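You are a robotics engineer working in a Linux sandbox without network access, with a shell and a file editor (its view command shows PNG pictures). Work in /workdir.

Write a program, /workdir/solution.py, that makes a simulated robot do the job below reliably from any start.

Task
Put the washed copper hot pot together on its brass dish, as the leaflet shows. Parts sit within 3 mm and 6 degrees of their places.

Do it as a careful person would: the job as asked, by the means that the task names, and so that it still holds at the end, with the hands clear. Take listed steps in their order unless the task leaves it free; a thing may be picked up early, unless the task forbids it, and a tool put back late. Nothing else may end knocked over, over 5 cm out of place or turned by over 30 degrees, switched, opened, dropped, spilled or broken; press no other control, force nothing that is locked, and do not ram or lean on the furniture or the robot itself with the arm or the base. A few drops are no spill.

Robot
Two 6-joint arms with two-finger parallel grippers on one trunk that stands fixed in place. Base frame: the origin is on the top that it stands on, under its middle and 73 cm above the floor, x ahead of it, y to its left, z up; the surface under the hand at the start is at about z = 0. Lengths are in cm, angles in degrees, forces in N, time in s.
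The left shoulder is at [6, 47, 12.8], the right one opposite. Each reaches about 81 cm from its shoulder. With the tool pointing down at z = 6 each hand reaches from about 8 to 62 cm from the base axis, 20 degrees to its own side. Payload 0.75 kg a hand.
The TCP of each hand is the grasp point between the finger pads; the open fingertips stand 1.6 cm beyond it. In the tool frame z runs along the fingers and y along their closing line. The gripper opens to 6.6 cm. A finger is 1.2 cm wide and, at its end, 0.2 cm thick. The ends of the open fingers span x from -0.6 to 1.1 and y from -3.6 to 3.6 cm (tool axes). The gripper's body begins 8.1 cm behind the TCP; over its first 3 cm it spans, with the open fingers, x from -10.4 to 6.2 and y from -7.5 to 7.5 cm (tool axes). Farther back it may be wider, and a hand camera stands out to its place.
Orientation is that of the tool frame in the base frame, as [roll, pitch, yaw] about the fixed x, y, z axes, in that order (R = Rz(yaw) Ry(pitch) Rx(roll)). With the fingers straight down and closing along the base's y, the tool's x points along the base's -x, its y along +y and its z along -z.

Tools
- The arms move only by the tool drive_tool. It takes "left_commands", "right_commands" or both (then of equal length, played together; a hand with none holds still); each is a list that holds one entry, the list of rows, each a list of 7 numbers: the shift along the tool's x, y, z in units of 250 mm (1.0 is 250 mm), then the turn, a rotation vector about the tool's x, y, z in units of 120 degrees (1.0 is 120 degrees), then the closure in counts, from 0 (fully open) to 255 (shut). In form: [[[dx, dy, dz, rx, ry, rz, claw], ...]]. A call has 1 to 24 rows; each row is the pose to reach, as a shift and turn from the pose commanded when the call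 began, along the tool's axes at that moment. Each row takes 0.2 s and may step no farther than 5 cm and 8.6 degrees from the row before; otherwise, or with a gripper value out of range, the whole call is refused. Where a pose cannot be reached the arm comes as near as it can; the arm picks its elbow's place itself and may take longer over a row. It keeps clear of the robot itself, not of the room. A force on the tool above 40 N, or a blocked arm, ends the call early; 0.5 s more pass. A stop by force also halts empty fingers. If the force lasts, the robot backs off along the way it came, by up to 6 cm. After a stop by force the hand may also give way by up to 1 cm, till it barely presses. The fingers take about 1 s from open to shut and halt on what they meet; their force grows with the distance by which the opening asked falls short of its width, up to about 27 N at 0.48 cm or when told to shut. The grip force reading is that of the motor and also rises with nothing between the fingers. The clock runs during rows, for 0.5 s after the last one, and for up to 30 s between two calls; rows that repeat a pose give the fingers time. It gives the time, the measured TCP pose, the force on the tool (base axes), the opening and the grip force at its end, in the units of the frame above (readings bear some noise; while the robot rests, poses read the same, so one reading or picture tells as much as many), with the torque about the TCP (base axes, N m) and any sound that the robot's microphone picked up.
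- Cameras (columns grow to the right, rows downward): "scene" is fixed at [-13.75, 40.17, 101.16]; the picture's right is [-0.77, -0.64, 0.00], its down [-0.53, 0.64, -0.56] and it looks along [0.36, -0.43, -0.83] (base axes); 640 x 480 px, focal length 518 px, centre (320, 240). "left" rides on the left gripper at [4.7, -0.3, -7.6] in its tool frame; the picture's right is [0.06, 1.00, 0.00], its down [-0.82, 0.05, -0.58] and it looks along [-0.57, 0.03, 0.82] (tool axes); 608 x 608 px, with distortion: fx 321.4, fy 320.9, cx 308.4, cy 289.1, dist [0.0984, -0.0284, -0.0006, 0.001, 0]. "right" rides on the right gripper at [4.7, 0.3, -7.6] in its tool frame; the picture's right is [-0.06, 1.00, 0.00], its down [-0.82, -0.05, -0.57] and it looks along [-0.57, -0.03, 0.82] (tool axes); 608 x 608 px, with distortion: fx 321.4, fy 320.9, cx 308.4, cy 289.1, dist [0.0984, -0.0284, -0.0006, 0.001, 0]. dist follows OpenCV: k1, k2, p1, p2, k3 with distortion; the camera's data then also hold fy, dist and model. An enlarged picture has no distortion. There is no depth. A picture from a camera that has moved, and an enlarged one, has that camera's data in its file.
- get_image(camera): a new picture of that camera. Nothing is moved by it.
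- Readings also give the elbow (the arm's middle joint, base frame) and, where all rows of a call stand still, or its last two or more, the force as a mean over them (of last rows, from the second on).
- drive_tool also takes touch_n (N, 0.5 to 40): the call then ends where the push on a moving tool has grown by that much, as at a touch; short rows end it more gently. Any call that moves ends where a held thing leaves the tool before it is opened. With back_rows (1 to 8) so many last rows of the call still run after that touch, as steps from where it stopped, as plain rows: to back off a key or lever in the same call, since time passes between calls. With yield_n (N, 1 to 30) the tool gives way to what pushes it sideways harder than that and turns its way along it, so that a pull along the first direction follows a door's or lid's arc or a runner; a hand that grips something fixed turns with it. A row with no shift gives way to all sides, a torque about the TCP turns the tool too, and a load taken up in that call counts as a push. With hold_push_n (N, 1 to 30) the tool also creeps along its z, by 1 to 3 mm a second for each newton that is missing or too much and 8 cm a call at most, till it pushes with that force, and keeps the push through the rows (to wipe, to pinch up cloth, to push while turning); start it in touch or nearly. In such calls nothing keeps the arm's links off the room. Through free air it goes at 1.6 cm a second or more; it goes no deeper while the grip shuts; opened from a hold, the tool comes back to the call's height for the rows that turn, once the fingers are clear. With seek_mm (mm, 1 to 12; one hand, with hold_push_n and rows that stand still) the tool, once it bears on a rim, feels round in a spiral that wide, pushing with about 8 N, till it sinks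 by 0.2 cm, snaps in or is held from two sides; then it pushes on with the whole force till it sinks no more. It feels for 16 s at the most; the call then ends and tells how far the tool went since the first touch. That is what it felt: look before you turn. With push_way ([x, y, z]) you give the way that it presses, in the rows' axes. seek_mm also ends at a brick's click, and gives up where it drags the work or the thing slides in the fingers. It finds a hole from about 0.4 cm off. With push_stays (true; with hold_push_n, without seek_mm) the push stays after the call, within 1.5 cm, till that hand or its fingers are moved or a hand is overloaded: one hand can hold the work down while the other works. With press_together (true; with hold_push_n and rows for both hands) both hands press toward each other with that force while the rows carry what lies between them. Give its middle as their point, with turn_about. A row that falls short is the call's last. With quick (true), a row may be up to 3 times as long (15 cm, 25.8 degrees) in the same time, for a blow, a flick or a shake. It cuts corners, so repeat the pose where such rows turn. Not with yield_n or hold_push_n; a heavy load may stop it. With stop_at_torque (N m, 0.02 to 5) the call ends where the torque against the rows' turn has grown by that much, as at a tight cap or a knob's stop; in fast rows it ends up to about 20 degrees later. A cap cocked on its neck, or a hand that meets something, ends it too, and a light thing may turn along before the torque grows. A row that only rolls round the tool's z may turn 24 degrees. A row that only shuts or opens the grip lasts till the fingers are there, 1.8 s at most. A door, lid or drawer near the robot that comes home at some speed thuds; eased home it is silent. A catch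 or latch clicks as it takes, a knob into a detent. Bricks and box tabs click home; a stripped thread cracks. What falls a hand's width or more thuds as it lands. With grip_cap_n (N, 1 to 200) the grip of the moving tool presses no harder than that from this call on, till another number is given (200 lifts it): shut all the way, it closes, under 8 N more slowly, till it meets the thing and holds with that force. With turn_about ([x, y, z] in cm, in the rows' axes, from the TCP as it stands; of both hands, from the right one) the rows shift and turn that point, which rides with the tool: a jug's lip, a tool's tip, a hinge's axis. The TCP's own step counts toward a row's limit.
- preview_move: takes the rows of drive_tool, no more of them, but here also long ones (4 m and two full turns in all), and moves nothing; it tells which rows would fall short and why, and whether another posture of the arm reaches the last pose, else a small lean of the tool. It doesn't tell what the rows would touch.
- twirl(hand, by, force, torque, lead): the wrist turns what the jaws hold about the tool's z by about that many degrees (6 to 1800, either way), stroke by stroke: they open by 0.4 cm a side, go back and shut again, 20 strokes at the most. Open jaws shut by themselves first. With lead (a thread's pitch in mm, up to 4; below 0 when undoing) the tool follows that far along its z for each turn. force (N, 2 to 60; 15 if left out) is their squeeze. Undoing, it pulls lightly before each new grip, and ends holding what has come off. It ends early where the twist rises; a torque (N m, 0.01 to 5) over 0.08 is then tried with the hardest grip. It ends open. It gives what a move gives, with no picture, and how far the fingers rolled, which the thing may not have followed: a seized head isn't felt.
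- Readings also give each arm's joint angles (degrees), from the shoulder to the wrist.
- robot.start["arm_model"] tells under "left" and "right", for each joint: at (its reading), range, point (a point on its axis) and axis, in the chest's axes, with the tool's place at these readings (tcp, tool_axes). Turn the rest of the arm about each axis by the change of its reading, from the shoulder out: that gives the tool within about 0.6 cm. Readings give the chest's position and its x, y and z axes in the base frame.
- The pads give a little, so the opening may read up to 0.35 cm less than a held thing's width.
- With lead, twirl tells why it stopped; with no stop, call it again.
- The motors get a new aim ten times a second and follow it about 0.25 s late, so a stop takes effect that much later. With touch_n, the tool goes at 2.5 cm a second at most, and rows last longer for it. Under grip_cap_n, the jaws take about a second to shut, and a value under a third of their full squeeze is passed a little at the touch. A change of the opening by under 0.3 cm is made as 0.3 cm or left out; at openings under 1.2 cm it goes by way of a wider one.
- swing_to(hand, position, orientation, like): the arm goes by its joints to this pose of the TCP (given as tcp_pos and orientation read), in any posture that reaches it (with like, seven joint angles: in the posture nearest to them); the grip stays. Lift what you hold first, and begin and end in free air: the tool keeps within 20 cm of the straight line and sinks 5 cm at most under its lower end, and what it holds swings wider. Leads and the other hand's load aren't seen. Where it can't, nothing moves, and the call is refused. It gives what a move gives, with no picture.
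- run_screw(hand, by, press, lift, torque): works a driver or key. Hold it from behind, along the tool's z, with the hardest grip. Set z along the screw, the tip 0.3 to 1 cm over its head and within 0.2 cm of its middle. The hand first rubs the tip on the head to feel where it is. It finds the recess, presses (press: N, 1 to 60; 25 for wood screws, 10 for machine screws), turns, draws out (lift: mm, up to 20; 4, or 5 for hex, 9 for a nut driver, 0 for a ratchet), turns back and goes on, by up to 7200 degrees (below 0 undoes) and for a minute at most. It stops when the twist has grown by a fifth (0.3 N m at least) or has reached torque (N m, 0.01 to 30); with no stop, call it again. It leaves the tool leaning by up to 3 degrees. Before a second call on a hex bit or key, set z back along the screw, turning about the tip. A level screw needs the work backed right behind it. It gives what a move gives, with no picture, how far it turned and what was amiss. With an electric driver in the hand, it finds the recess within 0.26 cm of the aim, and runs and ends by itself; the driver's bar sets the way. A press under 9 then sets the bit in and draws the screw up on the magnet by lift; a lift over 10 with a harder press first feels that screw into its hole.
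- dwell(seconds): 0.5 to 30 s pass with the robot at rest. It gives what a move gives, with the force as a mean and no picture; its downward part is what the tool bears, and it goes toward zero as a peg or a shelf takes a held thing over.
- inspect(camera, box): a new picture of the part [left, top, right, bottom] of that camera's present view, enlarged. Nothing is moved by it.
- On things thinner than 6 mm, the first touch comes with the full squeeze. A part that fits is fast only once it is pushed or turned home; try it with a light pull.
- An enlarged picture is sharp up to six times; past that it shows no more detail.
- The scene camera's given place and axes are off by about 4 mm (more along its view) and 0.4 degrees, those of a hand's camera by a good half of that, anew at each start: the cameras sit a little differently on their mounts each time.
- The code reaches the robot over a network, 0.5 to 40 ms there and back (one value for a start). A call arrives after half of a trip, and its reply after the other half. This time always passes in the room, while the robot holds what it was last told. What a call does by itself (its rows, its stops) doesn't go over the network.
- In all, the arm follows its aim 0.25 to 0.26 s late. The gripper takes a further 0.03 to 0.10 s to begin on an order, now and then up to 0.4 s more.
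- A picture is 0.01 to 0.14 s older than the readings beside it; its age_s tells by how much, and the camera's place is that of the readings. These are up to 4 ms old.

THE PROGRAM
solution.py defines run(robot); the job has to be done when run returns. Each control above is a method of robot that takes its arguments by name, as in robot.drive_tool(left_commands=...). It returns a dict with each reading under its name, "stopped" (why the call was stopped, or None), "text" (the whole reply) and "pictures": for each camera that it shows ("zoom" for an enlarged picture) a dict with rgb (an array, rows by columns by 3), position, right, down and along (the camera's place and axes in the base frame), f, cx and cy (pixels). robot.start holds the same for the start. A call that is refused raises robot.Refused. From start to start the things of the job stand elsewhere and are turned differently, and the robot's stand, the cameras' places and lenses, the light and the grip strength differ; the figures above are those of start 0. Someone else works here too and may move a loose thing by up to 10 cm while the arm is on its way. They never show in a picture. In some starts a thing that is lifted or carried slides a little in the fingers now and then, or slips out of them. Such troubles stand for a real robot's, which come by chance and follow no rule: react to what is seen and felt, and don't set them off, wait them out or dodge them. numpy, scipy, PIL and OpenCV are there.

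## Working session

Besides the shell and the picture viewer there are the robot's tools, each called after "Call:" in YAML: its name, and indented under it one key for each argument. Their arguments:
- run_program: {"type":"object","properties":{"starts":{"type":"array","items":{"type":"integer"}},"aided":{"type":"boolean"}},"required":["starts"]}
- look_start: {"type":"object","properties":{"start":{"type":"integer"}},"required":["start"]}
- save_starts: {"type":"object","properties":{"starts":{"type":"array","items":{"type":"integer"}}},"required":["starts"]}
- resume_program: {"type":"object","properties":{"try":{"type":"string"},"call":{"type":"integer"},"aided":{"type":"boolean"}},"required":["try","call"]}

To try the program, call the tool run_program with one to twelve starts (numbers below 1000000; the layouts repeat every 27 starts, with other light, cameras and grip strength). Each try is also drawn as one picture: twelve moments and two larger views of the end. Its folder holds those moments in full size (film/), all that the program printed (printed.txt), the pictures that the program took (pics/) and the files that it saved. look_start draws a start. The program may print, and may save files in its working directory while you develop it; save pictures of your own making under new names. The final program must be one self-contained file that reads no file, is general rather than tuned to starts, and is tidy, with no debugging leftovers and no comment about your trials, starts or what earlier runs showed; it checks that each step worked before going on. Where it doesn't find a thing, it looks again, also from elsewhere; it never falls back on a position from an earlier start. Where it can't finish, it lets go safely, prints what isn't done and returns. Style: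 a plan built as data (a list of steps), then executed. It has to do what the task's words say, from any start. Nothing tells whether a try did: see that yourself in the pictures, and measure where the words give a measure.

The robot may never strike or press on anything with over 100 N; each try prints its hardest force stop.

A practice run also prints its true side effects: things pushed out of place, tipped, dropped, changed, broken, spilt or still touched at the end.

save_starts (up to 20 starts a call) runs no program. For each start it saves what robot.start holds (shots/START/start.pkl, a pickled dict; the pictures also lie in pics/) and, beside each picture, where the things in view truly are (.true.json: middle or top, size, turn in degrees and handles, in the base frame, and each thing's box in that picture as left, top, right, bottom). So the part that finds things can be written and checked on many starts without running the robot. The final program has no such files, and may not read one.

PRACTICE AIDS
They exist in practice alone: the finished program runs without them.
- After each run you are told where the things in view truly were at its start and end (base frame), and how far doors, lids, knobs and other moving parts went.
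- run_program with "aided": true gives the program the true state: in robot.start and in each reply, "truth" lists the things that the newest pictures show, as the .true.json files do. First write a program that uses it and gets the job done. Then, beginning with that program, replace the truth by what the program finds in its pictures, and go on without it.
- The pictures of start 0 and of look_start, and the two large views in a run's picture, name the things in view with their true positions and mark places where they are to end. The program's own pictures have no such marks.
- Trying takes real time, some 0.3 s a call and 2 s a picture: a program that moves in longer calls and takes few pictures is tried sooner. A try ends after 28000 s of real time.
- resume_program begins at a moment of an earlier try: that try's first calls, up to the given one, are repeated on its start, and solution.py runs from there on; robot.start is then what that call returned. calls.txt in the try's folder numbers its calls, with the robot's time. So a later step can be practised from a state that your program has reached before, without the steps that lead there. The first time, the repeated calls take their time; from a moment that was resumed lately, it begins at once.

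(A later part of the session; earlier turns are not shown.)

View /workdir/dev/m1.png

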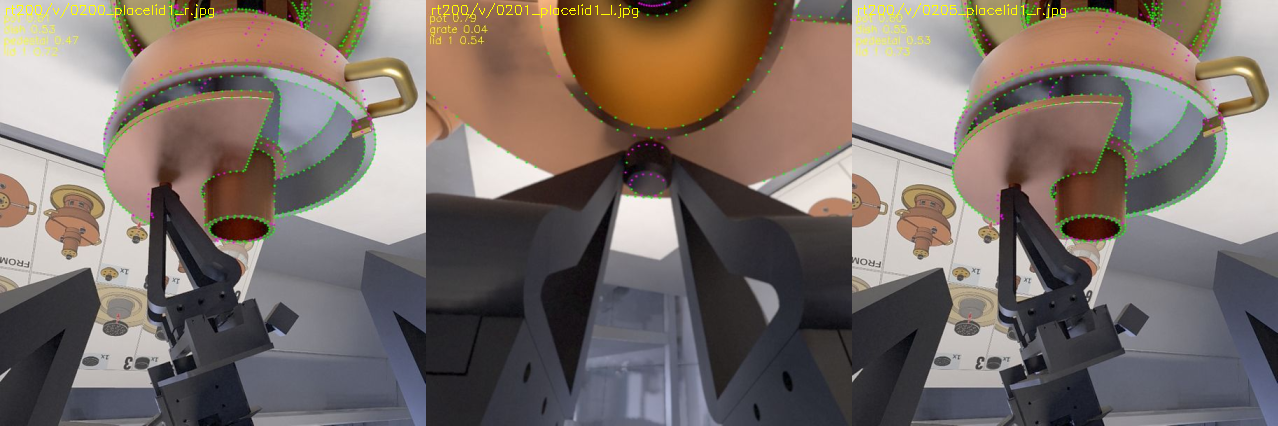

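```bash
cd /workdir && ls && wc -l src/*.py dev/*.py && cat src/10_geometry.py src/20_shapes.py src/25_parts.py
```

```text
dev
pics
runs
shots
solution.py
src
start0
    91 src/10_geometry.py
   142 src/20_shapes.py
    98 src/25_parts.py
   150 src/30_vision.py
    94 src/35_search.py
    76 src/40_belief.py
   193 src/50_arm.py
   259 src/60_world.py
   125 src/70_sight.py
   328 src/80_job.py
    12 dev/an1.py
     7 dev/an2.py
    13 dev/an3.py
    10 dev/an4.py
    77 dev/arm.py
    28 dev/armerr.py
     5 dev/build.py
    32 dev/cal2.py
   102 dev/calib.py
    39 dev/det1.py
    18 dev/det2.py
     4 dev/ed.py
    18 dev/exp1.py
    12 dev/fing.py
    21 dev/fing2.py
    30 dev/fing3.py
    92 dev/hooks.py
     5 dev/jl.py
    32 dev/kin.py
    15 dev/montage.py
    44 dev/plantest.py
     8 dev/show1.py
    13 dev/show2.py
  1553 dev/sol.py
     9 dev/t1.py
    27 dev/t2.py
    14 dev/t3.py
    23 dev/tools.py
  3819 total
from itertools import product
from typing import NamedTuple

import cv2
import numpy as np
from scipy.ndimage import gaussian_filter1d
from scipy.spatial import ConvexHull
from scipy.spatial.transform import Rotation

inv, norm = np.linalg.inv, np.linalg.norm
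UP = np.array([0.0, 0.0, 1.0])


class Trouble(Exception):
    """A move or a check did not go as planned."""


# ---------------------------------------------------------------- geometry

def turn(vectors):
    return Rotation.from_rotvec(vectors).as_matrix()


def turn_of(R):
    return Rotation.from_matrix(R).as_rotvec()


def about(axis, degrees):
    c, s = np.cos(np.radians(degrees)), np.sin(np.radians(degrees))
    R, i, j = np.zeros(np.shape(c) + (3, 3)), (axis + 1) % 3, (axis + 2) % 3
    R[..., axis, axis], R[..., i, i], R[..., i, j], R[..., j, i], R[..., j, j] = 1, c, -s, s, c
    return R


def pose(R=np.eye(3), p=(0, 0, 0)):
    T = np.zeros(np.broadcast_shapes(np.shape(R)[:-2], np.shape(p)[:-1]) + (4, 4))
    T[..., :3, :3], T[..., :3, 3], T[..., 3, 3] = R, p, 1
    return T


def apply(T, points):
    shift = T[:3, 3] if T.ndim == 2 else T[..., None, :3, 3]
    return np.asarray(points, float) @ T[..., :3, :3].swapaxes(-1, -2) + shift


def unit(v):
    v = np.asarray(v, float)
    return v / np.maximum(norm(v, axis=-1, keepdims=True), 1e-12)


def shifted(T, shift):
    return pose(T[..., :3, :3], T[..., :3, 3] + shift)


def nudged(T, step):
    """T after a shift and a turn about its own origin, both in the outer axes."""
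    return pose(turn(step[..., 3:]) @ T[:3, :3], T[:3, 3] + step[..., :3])


def step_between(A, B):
    return np.concatenate([B[..., :3, 3] - A[..., :3, 3], turn_of(B[..., :3, :3] @ A[..., :3, :3].swapaxes(-1, -2))], -1)


def angle(a, b):
    return float(np.degrees(np.arccos(np.clip(unit(a) @ unit(b), -1, 1))))


def heading(v):
    return float(np.degrees(np.arctan2(v[1], v[0])))


def wrap(degrees, period=360):
    return (degrees + period / 2) % period - period / 2


def swing(a, b):
    """The shortest turn from direction a to direction b."""
    return turn(unit(np.cross(a, b)) * np.radians(angle(a, b)))


def spread(shift, tilt, yaw=None):
    """Covariance of a pose from its standard deviations in cm and degrees."""
    turns = np.radians([tilt, tilt, tilt if yaw is None else yaw])
    return np.diag(np.r_[np.broadcast_to(shift, 3), turns] ** 2)


def lever(arm):
    """Maps a step of a frame to the step of a frame that rides on it at that offset."""
    M = np.eye(6)
    M[:3, 3:] = np.cross(arm, np.eye(3))
    return M


# ---------------------------------------------------------------- shapes

class Lathe:
    """A turned body: a closed profile of (radius, height), optionally cut off below y = cut."""
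    CELL, RIM = 0.05, 10.0

    def __init__(self, profile, at=(0, 0), cut=-np.inf, soft=()):
        self.profile, self.cut = np.array(profile, float), cut
        self.at = np.array([*at, 0.0])
        self.creases = [i for i, (r, _) in enumerate(profile) if r > 0 and i not in soft]
        cells = np.rint((self.profile + [0, self.RIM]) / self.CELL).astype(np.int32)
        outside = np.ones(cells.max(axis=0)[::-1] + int(self.RIM / self.CELL), np.uint8)
        self.field = cv2.distanceTransform(cv2.fillPoly(outside, [cells], 0), cv2.DIST_L2, 5) * self.CELL

    def distance(self, points):
        x, y, z = np.moveaxis(points - self.at, -1, 0)
        rows, columns = self.field.shape
        row = ((z + self.RIM) / self.CELL + 0.5).clip(0, rows - 1).astype(int)
        column = (np.hypot(x, y) / self.CELL + 0.5).clip(0, columns - 1).astype(int)
        return np.hypot(self.field[row, column], np.maximum(self.cut - y, 0))

    def faces(self):
        return self.profile, np.roll(self.profile, -1, axis=0)

    def hit(self, points, eye):
        """Distance from each point to the last surface on its way to the eye, or 0."""
        a, b = self.faces()
        rise = np.where(abs(b[:, 1] - a[:, 1]) < 1e-3, 1e-3, b[:, 1] - a[:, 1])
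        slope = (b[:, 0] - a[:, 0]) / rise
        p, d = (points - self.at).T[:, :, None], unit(eye - points).T[:, :, None]
        rho = a[:, 0] + slope * (p[2] - a[:, 1])
        qa = d[0] ** 2 + d[1] ** 2 - (slope * d[2]) ** 2 + 1e-12
        qb = p[0] * d[0] + p[1] * d[1] - rho * slope * d[2]
        disc = qb ** 2 - qa * (p[0] ** 2 + p[1] ** 2 - rho ** 2)
        t = (-qb + np.sqrt(abs(disc)) * np.array([1, -1])[:, None, None]) / qa
        along = (p[2] + t * d[2] - a[:, 1]) / rise
        real = (disc > 0) & (along >= 0) & (along <= 1) & (p[1] + t * d[1] > self.cut)
        return np.where(real, t, 0).max(axis=(0, 2)).clip(0)

    @staticmethod
    def rings(corners, gap):
        """Points and tangents on the circles through those corners of the profile."""
        points, tangents = [], []
        for r, z in corners:
            phi = np.linspace(0, 2 * np.pi, int(2 * np.pi * r / gap) + 6, endpoint=False)
            points.append(np.c_[r * np.cos(phi), r * np.sin(phi), np.full(len(phi), z)])
            tangents.append(np.c_[-np.sin(phi), np.cos(phi), 0 * phi])
        return points, tangents

    def edges(self, eye, gap):
        """Points and tangents on the creases and on the outline as seen from the eye."""
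        points, tangents = self.rings(self.profile[self.creases], gap)
        e = eye - self.at
        for a, b in zip(*self.faces()):
            count = int(norm(b - a) / gap + 0.5)
            if b[1] - a[1] < 0.3 or a[0] == 0 or not count:
                continue
            cosine = (a[0] + (b[0] - a[0]) / (b[1] - a[1]) * (e[2] - a[1])) / (norm(e[:2]) + 1e-9)
            for side in (-1, 1) if abs(cosine) < 0.98 else ():
                phi = np.arctan2(e[1], e[0]) + side * np.arccos(cosine)
                A, B = (np.array([r * np.cos(phi), r * np.sin(phi), z]) for r, z in (a, b))
                points.append(A + np.outer((np.arange(count) + 0.5) / count, B - A))
                tangents.append(np.tile(unit(B - A), (count, 1)))
        points, tangents = np.vstack(points), np.vstack(tangents)
        keep = points[:, 1] > self.cut
        return points[keep] + self.at, tangents[keep]

    def skin(self):
        """A sparse cloud of points on the body's outside."""
        hull = self.profile[ConvexHull(self.profile).vertices]
        corners = [c for i, c in enumerate(hull) if not i or norm(hull[:i] - c, axis=1).min() > 0.8]
        points = np.vstack(self.rings(corners, 3.0)[0])
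        return points[points[:, 1] > self.cut - 0.5] + self.at


class Shape:
    """Turned bodies, plus rods (end, end, radius); a rod of no radius is a straight edge."""

    def __init__(self, lathes, rods=(), yaw_period=0):
        self.lathes, self.yaw_period = lathes, yaw_period
        self.rods = [(np.array(a, float), np.array(b, float), radius) for a, b, radius in rods]
        self.skin = np.vstack([body.skin() for body in lathes] + [rod[:2] for rod in self.rods])
        self.radius = np.hypot(*self.skin[:, :2].T).max()
        self.middle = (self.skin.min(axis=0) + self.skin.max(axis=0)) / 2
        if not yaw_period:
            self.middle[:2] = 0
        self.span = norm(self.skin - self.middle, axis=1).max()

    def distance(self, points):
        bars = [norm(points - (a + b) / 2, axis=-1) - norm(b - a) / 2 - radius for a, b, radius in self.rods if radius]
        return np.min([body.distance(points) for body in self.lathes] + bars, axis=0)

    def hides(self, points, eye):
        way = unit(eye - points)
        ahead = ((self.middle - points) * way).sum(axis=1).clip(0)
        hidden = norm(points + ahead[:, None] * way - self.middle, axis=1) < self.span + 0.5
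        if hidden.any():
            hidden[hidden] = sum(body.hit(points[hidden], eye) > 0.07 for body in self.lathes) > 0
        return hidden

    def edges(self, eye, gap):
        found = [body.edges(eye, gap) for body in self.lathes]
        for a, b, radius in self.rods:
            count = int(norm(b - a) / gap * 1.5) + 1
            line = a + np.outer((np.arange(count) + 0.5) / count, b - a)
            across = unit(np.cross(b - a, eye - line)) * radius
            for side in (-1, 1) if radius else (0,):
                found.append((line + side * across, np.tile(unit(b - a), (count, 1))))
        points, tangents = (np.vstack(column) for column in zip(*found))
        seen = ~self.hides(points, eye)
        return points[seen], tangents[seen]


class Block:
    """The convex hull of some corners."""

    def __init__(self, corners):
        self.planes = ConvexHull(np.array(corners, float)).equations

    def hides(self, points, eye):
        start = points @ self.planes[:, :3].T + self.planes[:, 3] - 0.1
        rate = (eye - points) @ self.planes[:, :3].T + 1e-12
        t = -start / rate
        enter = np.where(rate < 0, t, 0).max(axis=1).clip(0)
        return enter < np.where(rate > 0, t, 1).min(axis=1).clip(None, 1)


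class Balls:
    """Spheres, as rows of centre and radius."""

    def __init__(self, rows):
        self.centres, self.radii = rows[:, :3], rows[:, 3]

    def distance(self, points):
        return (norm(points[..., None, :] - self.centres, axis=-1) - self.radii).min(axis=-1)

    def hides(self, points, eye):
        way, to = unit(eye - points)[:, None], self.centres - points[:, None]
        ahead = (to * way).sum(axis=2).clip(0, norm(eye - points, axis=1)[:, None])
        return (norm(to - ahead[..., None] * way, axis=2) < self.radii).any(axis=1)


def knob(at, top):
    return Lathe([(0, top - 1.5), (0.65, top - 1.5), (0.87, top - 1.25), (0.87, top - 0.25), (0.65, top), (0, top)],
                 at, soft=(1, 3))


def handle(side):
    bends = [(8.2, -1.9, 4.65), (9.7, -1.65, 4.65), (10.35, -1.0, 4.65), (10.35, 1.0, 4.65), (9.7, 1.65, 4.65),
             (8.2, 1.9, 4.65)]
    bends = [(side * x, y, z) for x, y, z in bends]
    return [(bends[i], bends[i + 1], 0.35) for i in (0, 2, 4)]


SHAPES = {
    "dish": Shape([Lathe([(0, 0), (8.2, 0), (8.3, 0.1), (8.3, 1.8), (8.05, 1.8), (7.95, 1.7), (7.95, 0.6), (4.65, 0.6), (4.65, 1.25),
                          (4.42, 1.25), (4.3, 1.13), (4.3, 0.6), (3.03, 0.6), (3.03, 1.15), (2.83, 1.15), (2.72, 1.03), (2.72, 0.6), (0, 0.6)])]),
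    "pan": Shape([Lathe([(0, 0), (2.48, 0), (2.6, 0.12), (2.6, 2.6), (2.3, 2.6), (2.2, 2.5), (2.2, 0.4), (0, 0.4)])]),
    "grate": Shape([Lathe([(0, 0), (1.95, 0), (2.1, 0.17), (2.1, 0.8), (2.8, 0.8), (2.8, 1.6), (0, 1.6)])]),
    "pedestal": Shape([Lathe([(3.7, 0), (4.1, 0), (4.1, 2.1), (4.1, 4.0), (4.1, 6), (3.85, 6), (3.7, 5.85), (3.7, 4), (3.7, 2.1)])]),
    "pot": Shape([Lathe([(3.15, 0), (3.62, 0), (3.62, 0.78), (4.4, 0.8), (6.49, 1.25), (7.75, 2.7), (8.17, 5.4), (8.36, 5.47),
                         (8.36, 5.75), (7.77, 5.75), (7.34, 2.98), (6.29, 1.68), (2.71, 1.23), (2.5, 5.35), (2.95, 5.35),
                         (2.95, 5.75), (2.3, 5.75), (2.21, 9.95), (1.91, 9.95), (2.41, 0.79), (3.15, 0.79)],
                        soft=(3, 5, 6))],
                 handle(1) + handle(-1), 180),
    "lid": Shape([Lathe([(2.57, 0.65), (3.3, 0.65), (3.3, 0), (3.6, 0), (3.6, 0.65), (7.2, 0.65), (7.2, 0), (7.55, 0),
                         (7.55, 0.65), (8.5, 0.65), (8.5, 1.0), (2.57, 1.0)], cut=0.3), knob((0, 5.0), 3.0)],
                 [((s * 2.57, 0.3, z), (s * 8.5, 0.3, z), 0) for s in (-1, 1) for z in (0.65, 1.0)], 360),
    "pipe": Shape([Lathe([(2.4, 0), (2.65, 0), (2.65, 2.25), (2.65, 2.65), (2.2, 2.65), (2.2, 6.6), (1.95, 6.6), (1.88, 6.5),
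                          (1.88, 2.3), (2.4, 2.3)])]),
    "damper": Shape([Lathe([(0, 0), (1.65, 0), (1.8, 0.17), (1.8, 0.8), (2.5, 0.8), (2.5, 1.2), (0, 1.2)]),
                     knob((0, 0), 3.2)]),
}
FINGER_EDGES = Shape([], [(np.multiply(a, (1, side, 1)), np.multiply(b, (1, side, 1)), 0) for side in (1, -1) for a, b in (
    ((0.78, 3.3, 1.6), (-0.2, 3.32, 1.6)), ((0.8, 3.45, 1.6), (1.43, 4.7, -1.4)), ((-0.19, 3.3, 1.6), (-1.12, 3.3, -4.0)))], 360)


class Look(NamedTuple):
    """How a part is told from other things."""
    colour: str
    share: float            # the share of its outline that has that colour
    sure: float             # the likeness from which a match counts
    tilts: tuple = (0,)     # how it may lean on the board's edge
    plain: tuple = None     # radius and height of a face that is evenly lit


LOOKS = {
    "dish": Look("brass", 0.6, 0.5),
    "pan": Look("black", 0.6, 0.56, (0, -14)),
    "grate": Look("black", 0.6, 0.6, (0, -14), (2.3, 1.6)),
    "pedestal": Look("copper", 0.45, 0.51),
    "pot": Look("copper", 0.12, 0.45),
    "lid": Look("copper", 0.55, 0.54),
    "pipe": Look("copper", 0.6, 0.57, (0, -14)),
    "damper": Look("brass", 0.3, 0.5, (0, -14, -28)),
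}


class Grip(NamedTuple):
    """How a part is pinched, in its own frame."""
    low: float      # height of the fingertips over the part's foot
    deep: float     # how far the fingertips go past the pinch
    width: float    # the opening on the part
    room: float     # the opening before and after
    at: tuple = (0, 0)
    wall: float = 0.0


GRIPS = {
    "pan": Grip(1.1, 0.8, 5.0, 6.6),
    "grate": Grip(0.45, 0.8, 5.49, 6.6),
    "pedestal": Grip(3.9, 1.1, 0.4, 2.0, wall=3.9),
    "pot": Grip(7.4, 1.4, 4.55, 6.6),
    "lid": Grip(1.4, 0.8, 1.7, 3.4, at=(0, 5.0)),
    "pipe": Grip(4.0, 1.4, 4.4, 6.6),
    "damper": Grip(1.6, 0.8, 1.68, 3.4),
}


class Step(NamedTuple):
    """A part goes on another: how high it sits there, and the stops on its way in as (sideways, up)."""
    part: str
    on: str
    rise: float
    stops: tuple
    yaw: float = None


PLAN = [
    Step("pan", "dish", 0.6, ((0, 3.2), (0, 1.0))),
    Step("grate", "pan", 1.8, ((0, 3.2), (0, 1.25))),
    Step("pedestal", "dish", 0.6, ((0, 5.6), (0, 1.1))),
    Step("pot", "pedestal", 5.21, ((0, 3.2), (0, 1.25))),
    Step("lid 1", "pot", 5.12, ((1.5, 6.4), (0.1, 1.3)), yaw=0),
    Step("lid 2", "pot", 5.12, ((1.5, 6.4), (0.1, 1.3)), yaw=180),
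    Step("pipe", "pot", 7.77, ((0, 4.5), (0, 2.7))),
    Step("damper", "pipe", 5.8, ((0, 3.0), (0, 1.25))),
]
```

```bash
cd /workdir && cat src/30_vision.py src/35_search.py src/40_belief.py
```

```text
# ---------------------------------------------------------------- vision

def camera_pose(data):
    return pose(Rotation.from_matrix(np.c_[data["right"], data["down"], data["along"]]).as_matrix(), data["position"])


class Picture:
    """A pinhole picture with its camera's pose as the robot reads it."""

    def __init__(self, data):
        self.pose = camera_pose(data)
        self.focal = np.array([data["f"], data.get("fy", data["f"])], float)
        self.centre = np.array([data["cx"], data["cy"]], float) - 0.5
        self.rgb = np.ascontiguousarray(data["rgb"], np.uint8)
        if data.get("dist") is not None:
            K, cropped = (np.r_[np.c_[np.diag(self.focal * k), self.centre], [[0, 0, 1]]] for k in (1, 1.1))
            self.rgb = cv2.undistort(self.rgb, K, np.asarray(data["dist"], float), None, cropped)
            self.focal *= 1.1
        self.size = np.array(self.rgb.shape[1::-1])
        self.smooth = cv2.GaussianBlur(self.rgb.astype(np.float32), (0, 0), 0.9)
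        self.dx, self.dy = (cv2.Sobel(self.smooth, cv2.CV_32F, i, 1 - i, scale=1 / 8) for i in (1, 0))
        coarse = self.smooth[::4, ::4].reshape(-1, 3) + 3
        self.white = np.median(coarse[coarse.sum(axis=1) >= np.percentile(coarse.sum(axis=1), 65)], axis=0)
        self.maps = {}
        self.grain = max(0.15, float(np.median(norm(self.dx[::3, ::3], axis=2))))

    def project(self, points):
        """Pixels of points given in the camera's frame."""
        return points[..., :2] / np.maximum(points[..., 2:], 0.5) * self.focal + self.centre

    def inside(self, pixels, border=3):
        return np.all((pixels > border) & (pixels < self.size - 1 - border), axis=-1)

    @staticmethod
    def sample(image, pixels):
        pixels = pixels.astype(np.float32)
        return cv2.remap(image, pixels[..., 0], pixels[..., 1], cv2.INTER_LINEAR)

    def peaks(self, pixels, normals, reach):
        """Strength (0 to 1) and exact offset of the edges that cross each pixel's normal."""
        offsets = np.arange(-reach - 1, reach + 2)
        line = pixels[:, None] + offsets[:, None] * normals[:, None]
        sides = normals[:, None, ::-1] * [1, -1]
        dx, dy = (sum(self.sample(d, line + k * sides) for k in (-2, 0, 2)) / 3 for d in (self.dx, self.dy))
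        nx, ny = normals.T[:, :, None, None]
        across, lengthwise = norm(dx * nx + dy * ny, axis=2), norm(dx * ny - dy * nx, axis=2)
        before, here, after = across[:, :-2], across[:, 1:-1], across[:, 2:]
        floor = 1.5 * self.grain + 0.012 * self.sample(self.smooth, line[:, 1:-1]).mean(axis=2)
        clear = np.maximum(here - 2.0 * lengthwise[:, 1:-1] - 0.5 * floor, 0)
        strength = clear / (clear + floor) * ((here > before) & (here >= after))
        exact = offsets[1:-1] + (0.5 * (after - before) / np.maximum(2 * here - before - after, 1e-6)).clip(-0.5, 0.5)
        return strength, exact


def screened(points, eye, screens):
    """Which points are hidden from the eye by any of those (body, pose)."""
    hidden = np.zeros(len(points), bool)
    for screen, S in screens:
        if not hidden.all():
            hidden[~hidden] = screen.hides(apply(inv(S), points[~hidden]), apply(inv(S), eye))
    return hidden


def outline(picture, camera, shape, T, screens=(), count=420):
    """The visible edge points of a shape at T: pixels, normals, their motion per step of T, and their share."""
    view = inv(camera) @ T
    eye = inv(view)[:3, 3]
    gap = max(shape.radius * 22 / count, 3 * view[2, 3] / picture.focal[0])
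    points, tangents = shape.edges(eye, gap)
    local = apply(view, points)
    pixels = picture.project(local)
    seen = picture.inside(pixels) & (local[:, 2] > 2)
    seen[seen] = ~screened(apply(T, points[seen]), camera[:3, 3], screens)
    points, tangents, local, pixels = points[seen], tangents[seen], local[seen], pixels[seen]
    way = unit(picture.project(local + 0.01 * tangents @ view[:3, :3].T) - pixels)
    normals = way[:, ::-1] * [1, -1]
    rate = normals * picture.focal / local[:, 2:]
    shift = np.c_[rate, -(rate * local[:, :2]).sum(axis=1) / local[:, 2]] @ camera[:3, :3].T
    return pixels, normals, np.c_[shift, np.cross(points @ T[:3, :3].T, shift)], seen.sum() / max(len(seen), 1)


class Fit(NamedTuple):
    """A shape's pose in one picture, as seen from the assumed camera pose."""
    T: np.ndarray
    info: np.ndarray = np.zeros((6, 6))
    support: float = 0.0    # how well its visible edges lie on those of the picture
    count: int = 0          # the number of visible edge points
    share: float = 0.0      # their share of all that face the camera

    def good(self, need=0.3):
        return self.support > need and self.count >= 25


def pull(strength, exact, motion, step, width):
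    """Weight and offset of the edge that draws each point, after the points moved by step."""
    pulls = strength * np.exp(-0.5 * ((exact - (motion @ step)[:, None]) / width) ** 2)
    best = pulls.argmax(axis=1)
    rows = np.arange(len(best))
    return pulls[rows, best], exact[rows, best]


def climb(strength, exact, motion, prior, mean, step, widths):
    for width in widths:
        weight, offset = pull(strength, exact, motion, step, width)
        weighted = motion.T * weight / (2 * width) ** 2
        step = np.linalg.solve(weighted @ motion + prior, weighted @ offset + prior @ mean)
    return step


def search(strength, motion, mean, cov, reach, rng):
    """Steps that put many points on edges, by sampling that narrows down round the best ones."""
    rows = np.arange(len(motion))[::max(1, len(motion) // 160)]
    root, prior = np.linalg.cholesky(cov), inv(cov)
    steps = np.vstack([np.zeros(6), mean, mean + rng.normal(size=(1500, 6)) @ root.T])
    widest = max(1.5, reach / 9)
    for width in np.geomspace(widest, 1.2, 5):
        field = (gaussian_filter1d(strength[rows], width, axis=1) * width * 2.5).clip(0, 1)
        at = np.rint(steps @ motion[rows].T + reach).clip(0, 2 * reach).astype(int)
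        score = field[np.arange(len(rows)), at].mean(axis=1)
        score -= 0.004 * np.einsum("ni,ij,nj->n", steps - mean, prior, steps - mean)
        best = steps[np.argsort(-score)[:40]]
        near = np.linalg.cholesky(inv(motion[rows].T @ motion[rows] / len(rows) / (0.6 * width) ** 2 + 3 * prior))
        steps = np.vstack([best, np.repeat(best, 25, axis=0) + rng.normal(size=(1000, 6)) @ near.T])
    return best[[0, 4, 12, 30]]


def fit(picture, camera, shape, guess, cov, screens=(), scales=(1, 0.4, 0)):
    """Lays the shape's edges on those of the picture, near the guess with that covariance."""
    rng, prior, T = np.random.default_rng(0), inv(cov), guess
    for scale in scales:
        pixels, normals, motion, share = outline(picture, camera, shape, T, screens)
        if len(pixels) < 12:
            return Fit(guess)
        if not shape.yaw_period:
            motion[:, 3:] -= np.outer(motion[:, 3:] @ T[:3, 2], T[:3, 2])
        mean = step_between(T, guess)
        wander = np.sqrt(np.einsum("ni,ij,nj->n", motion, cov, motion).mean())
        reach = int(np.clip(3 * wander * scale + 6, 6, 60))
        strength, exact = picture.peaks(pixels, normals, reach)
        starts = [np.zeros(6)]
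        if scale:
            starts += list(search(strength, motion, mean * (scale == 1), cov * scale ** 2, reach, rng))
        steps = [climb(strength, exact, motion, prior, mean, s, (2, 1.5, 1.2, 1, 1, 1)) for s in starts]
        step = max(steps, key=lambda s: pull(strength, exact, motion, s, 1.0)[0].mean()
                   - 0.004 * (s - mean) @ prior @ (s - mean))
        T = nudged(T, step)
    weight = pull(strength, exact, motion, step, 1.0)[0]
    return Fit(T, motion.T * weight @ motion / 2.0 ** 2, float(weight.mean()), len(weight), share)


def edge_maps(picture, level):
    """For eight directions, how well each pixel of the shrunken picture lies on an edge across it."""
    if level not in picture.maps:
        scale = 2 ** (-level / 2)
        small = cv2.resize(picture.rgb.astype(np.float32), None, fx=scale, fy=scale, interpolation=cv2.INTER_AREA)
        small = cv2.GaussianBlur(small, (0, 0), 0.7)
        dx, dy = (cv2.Sobel(small, cv2.CV_32F, i, 1 - i, scale=1 / 8) for i in (1, 0))
        floor = 2 * picture.grain * scale + 0.02 * small.mean(axis=2)
        maps = []
        for c, s, _ in about(2, np.arange(8) * 22.5)[..., 0].astype(np.float32):
            across, lengthwise = norm(dx * c + dy * s, axis=2), norm(dx * s - dy * c, axis=2)
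            beside = [cv2.warpAffine(across, np.float32([[1, 0, k * c], [0, 1, k * s]]), across.shape[::-1]) for k in (-1, 1)]
            clear = np.maximum(across - 1.5 * lengthwise - 0.5 * floor, 0) * (across >= np.maximum(*beside))
            lines = (3.2 * cv2.GaussianBlur(clear / (clear + floor), (0, 0), 1.1)).clip(0, 1)
            maps.append(np.pad(lines - 0.6 * cv2.GaussianBlur(lines, (0, 0), 4), 60))
        picture.maps[level] = maps
    return picture.maps[level]


def scan(picture, camera, shape, rests, floor, allowed):
    """Slides the shape's edges over the picture, in each resting turn. Returns (score, pose) of the likely places."""
    eye, found = camera[:3, 3], []

    def resting(pixel, R):
        ray = camera[:3, :3] @ np.r_[(pixel - picture.centre) / picture.focal, 1]
        height = floor - ((shape.skin - shape.middle) @ R[2]).min()
        depth = (height - eye[2]) / min(ray[2], -1e-3)
        return pose(R, eye + depth * ray - R @ shape.middle), depth

    cells = np.ceil(picture.size / picture.focal / 0.26).astype(int)
    size = picture.size / cells
    for cell in product(*map(range, cells)):
        middle = (np.array(cell) + 0.5) * size
        T, depth = resting(middle, np.eye(3))
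        zoom = picture.focal[0] / max(depth, 1e-3)
        if not 8 < depth < 2.3 * eye[2] or zoom * shape.radius < 7 or not allowed(T[:3, 3], 0.3 * depth):
            continue
        level = max(0, int(round(2 * np.log2(zoom * shape.radius ** 0.75 / 11))))
        scale, maps = 2 ** (-level / 2), edge_maps(picture, level)
        low = np.floor((middle - size / 2) * scale).astype(int)
        width, height = np.minimum(np.ceil(size * scale).astype(int) + 1, np.array(maps[0].shape[::-1]) - 120 - low)
        for R in rests:
            view = inv(camera) @ resting(middle, R)[0]
            points, tangents = shape.edges(inv(view)[:3, 3], 3.5 / (zoom * scale))
            pixels = picture.project(apply(view, points))
            way = picture.project(apply(view, points + 0.01 * tangents)) - pixels
            bins = np.rint(np.degrees(np.arctan2(way[:, 0], -way[:, 1])) / 22.5).astype(int) % 8
            corners = np.rint((pixels - middle) * scale).astype(int).clip(-60, 60) + low + 60
            score = sum(maps[k][v:v + height, u:u + width] for k, (u, v) in zip(bins, corners)) / len(bins)
            rows, columns = np.nonzero((score >= cv2.dilate(score, np.ones((11, 11)))) & (score > 0.13))
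            for i in np.argsort(-score[rows, columns])[:5]:
                T = resting((low + [columns[i], rows[i]] + 0.5) / scale - 0.5, R)[0]
                if allowed(apply(T, shape.middle), 0):
                    found.append((float(score[rows[i], columns[i]]), T))
    return sorted(found, key=lambda item: -item[0])


def likeness(picture, camera, kind, found, screens):
    """From 0 to 1, how surely a fit shows a part of that kind: by its edges, its silhouette and its colour."""
    shape, look, view = SHAPES[kind], LOOKS[kind], inv(camera) @ found.T
    if found.share < 0.45:
        return 0.0
    eye, depth = inv(view)[:3, 3], apply(view, shape.middle)[2]

    def rays(where):
        return np.c_[(where - picture.centre) / picture.focal, np.ones(len(where))]

    def covered(where):
        return shape.hides(apply(inv(view), rays(where) * (depth + 2 * shape.span)), eye)

    pixels, normals, motion, _ = outline(picture, camera, shape, found.T, screens)
    rim = covered(pixels + 1.5 * normals) != covered(pixels - 1.5 * normals)
    low, high = pixels.min(axis=0, initial=np.inf), pixels.max(axis=0, initial=0)
    if rim.sum() < 10:
        return 0.0
    silhouette = pull(*picture.peaks(pixels[rim], normals[rim], 4), motion[rim], np.zeros(6), 1.3)[0].mean()
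    grid = low + (high - low) * np.array(list(product(np.linspace(-0.2, 1.2, 22), repeat=2)))
    grid = grid[picture.inside(grid) & ~screened(apply(camera, rays(grid) * depth), camera[:3, 3], screens)]
    within = covered(grid)
    if min(within.sum(), (~within).sum()) < 10:
        return 0.0
    tint = np.log((picture.sample(picture.smooth, grid[None])[0] + 3) / picture.white)
    red, yellow, light = tint[:, 0] - tint[:, 1], tint[:, 1] - tint[:, 2], tint.mean(axis=1)
    matches = {"brass": (yellow > 0.3) & (yellow > 1.7 * red), "copper": (red > 0.22) & (yellow < 1.7 * red),
               "black": (np.hypot(red, yellow) < 0.25) & (light < np.percentile(light[~within], 70) - 0.25)}
    score = (found.support + silhouette) / 2 * min(1, matches[look.colour][within].mean() / look.share)
    if look.plain:
        radius, height = look.plain
        face = np.vstack(Lathe.rings([(radius * k, height) for k in (0.3, 0.7, 1)], 0.5)[0])
        shade = np.log(picture.sample(picture.smooth, picture.project(apply(view, face))[None])[0].mean(axis=1) + 3)
        score *= np.mean(abs(shade - np.median(shade)) < 0.25)
    return score


# ---------------------------------------------------------------- belief

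class Belief:
    """One Gaussian over the errors of all frames: cameras, joints and things."""

    def __init__(self):
        self.cov, self.frames = np.zeros((0, 0)), []

    def enrol(self, frame):
        self.frames.append(frame)
        self.cov = np.pad(self.cov, (0, 6))
        return slice(len(self.cov) - 6, len(self.cov))

    @staticmethod
    def relation(frame, viewer):
        """How a step of the frame, as the viewer sees it, depends on the errors."""
        return frame.dependence() - lever(frame.T[:3, 3] - viewer.T[:3, 3]) @ viewer.dependence()

    def doubt(self, frame, viewer):
        H = self.relation(frame, viewer)
        return H @ self.cov @ H.T

    def learn(self, frame, viewer, prior, step, info):
        """Takes in that the frame was seen a step away from where it was expected with that prior."""
        gain = self.cov @ self.relation(frame, viewer).T @ inv(prior)
        self.update(gain, step, prior - inv(inv(prior) + info))

    def impose(self, frame, step, noise):
        """Takes in that the frame lies a step away on the table."""
        H = frame.dependence()
        total = H @ self.cov @ H.T + noise
        self.update(self.cov @ H.T @ inv(total), step, total)

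    def update(self, gain, step, shrink):
        self.cov -= gain @ shrink @ gain.T
        self.cov = (self.cov + self.cov.T) / 2
        for each in self.frames:
            each.correct(gain[each.slot] @ step)


class Frame:
    """A pose that rides on a parent frame, or on the table, and whose error is part of the belief."""

    def __init__(self, belief, local, cov, parent=None):
        self.belief, self.slot = belief, belief.enrol(self)
        self.reset(local, cov, parent)

    def reset(self, local, cov, parent=None):
        self.local, self.parent = local, parent
        self.loosen(cov, keep=0)

    def loosen(self, cov, keep=1):
        self.belief.cov[self.slot] *= keep
        self.belief.cov[:, self.slot] *= keep
        self.belief.cov[self.slot, self.slot] += cov

    @property
    def T(self):
        return self.parent.T @ self.local if self.parent else self.local

    def freedom(self):
        return np.eye(6)

    def correct(self, step):
        self.local = nudged(self.local, step)

    def dependence(self):
        J, R = np.zeros((6, len(self.belief.cov))), np.eye(3)
        if self.parent:
            P = self.parent.T
            R = P[:3, :3]
            J = lever(R @ self.local[:3, 3]) @ self.parent.dependence()
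        J[:, self.slot] += np.kron(np.eye(2), R) @ self.freedom()
        return J
```

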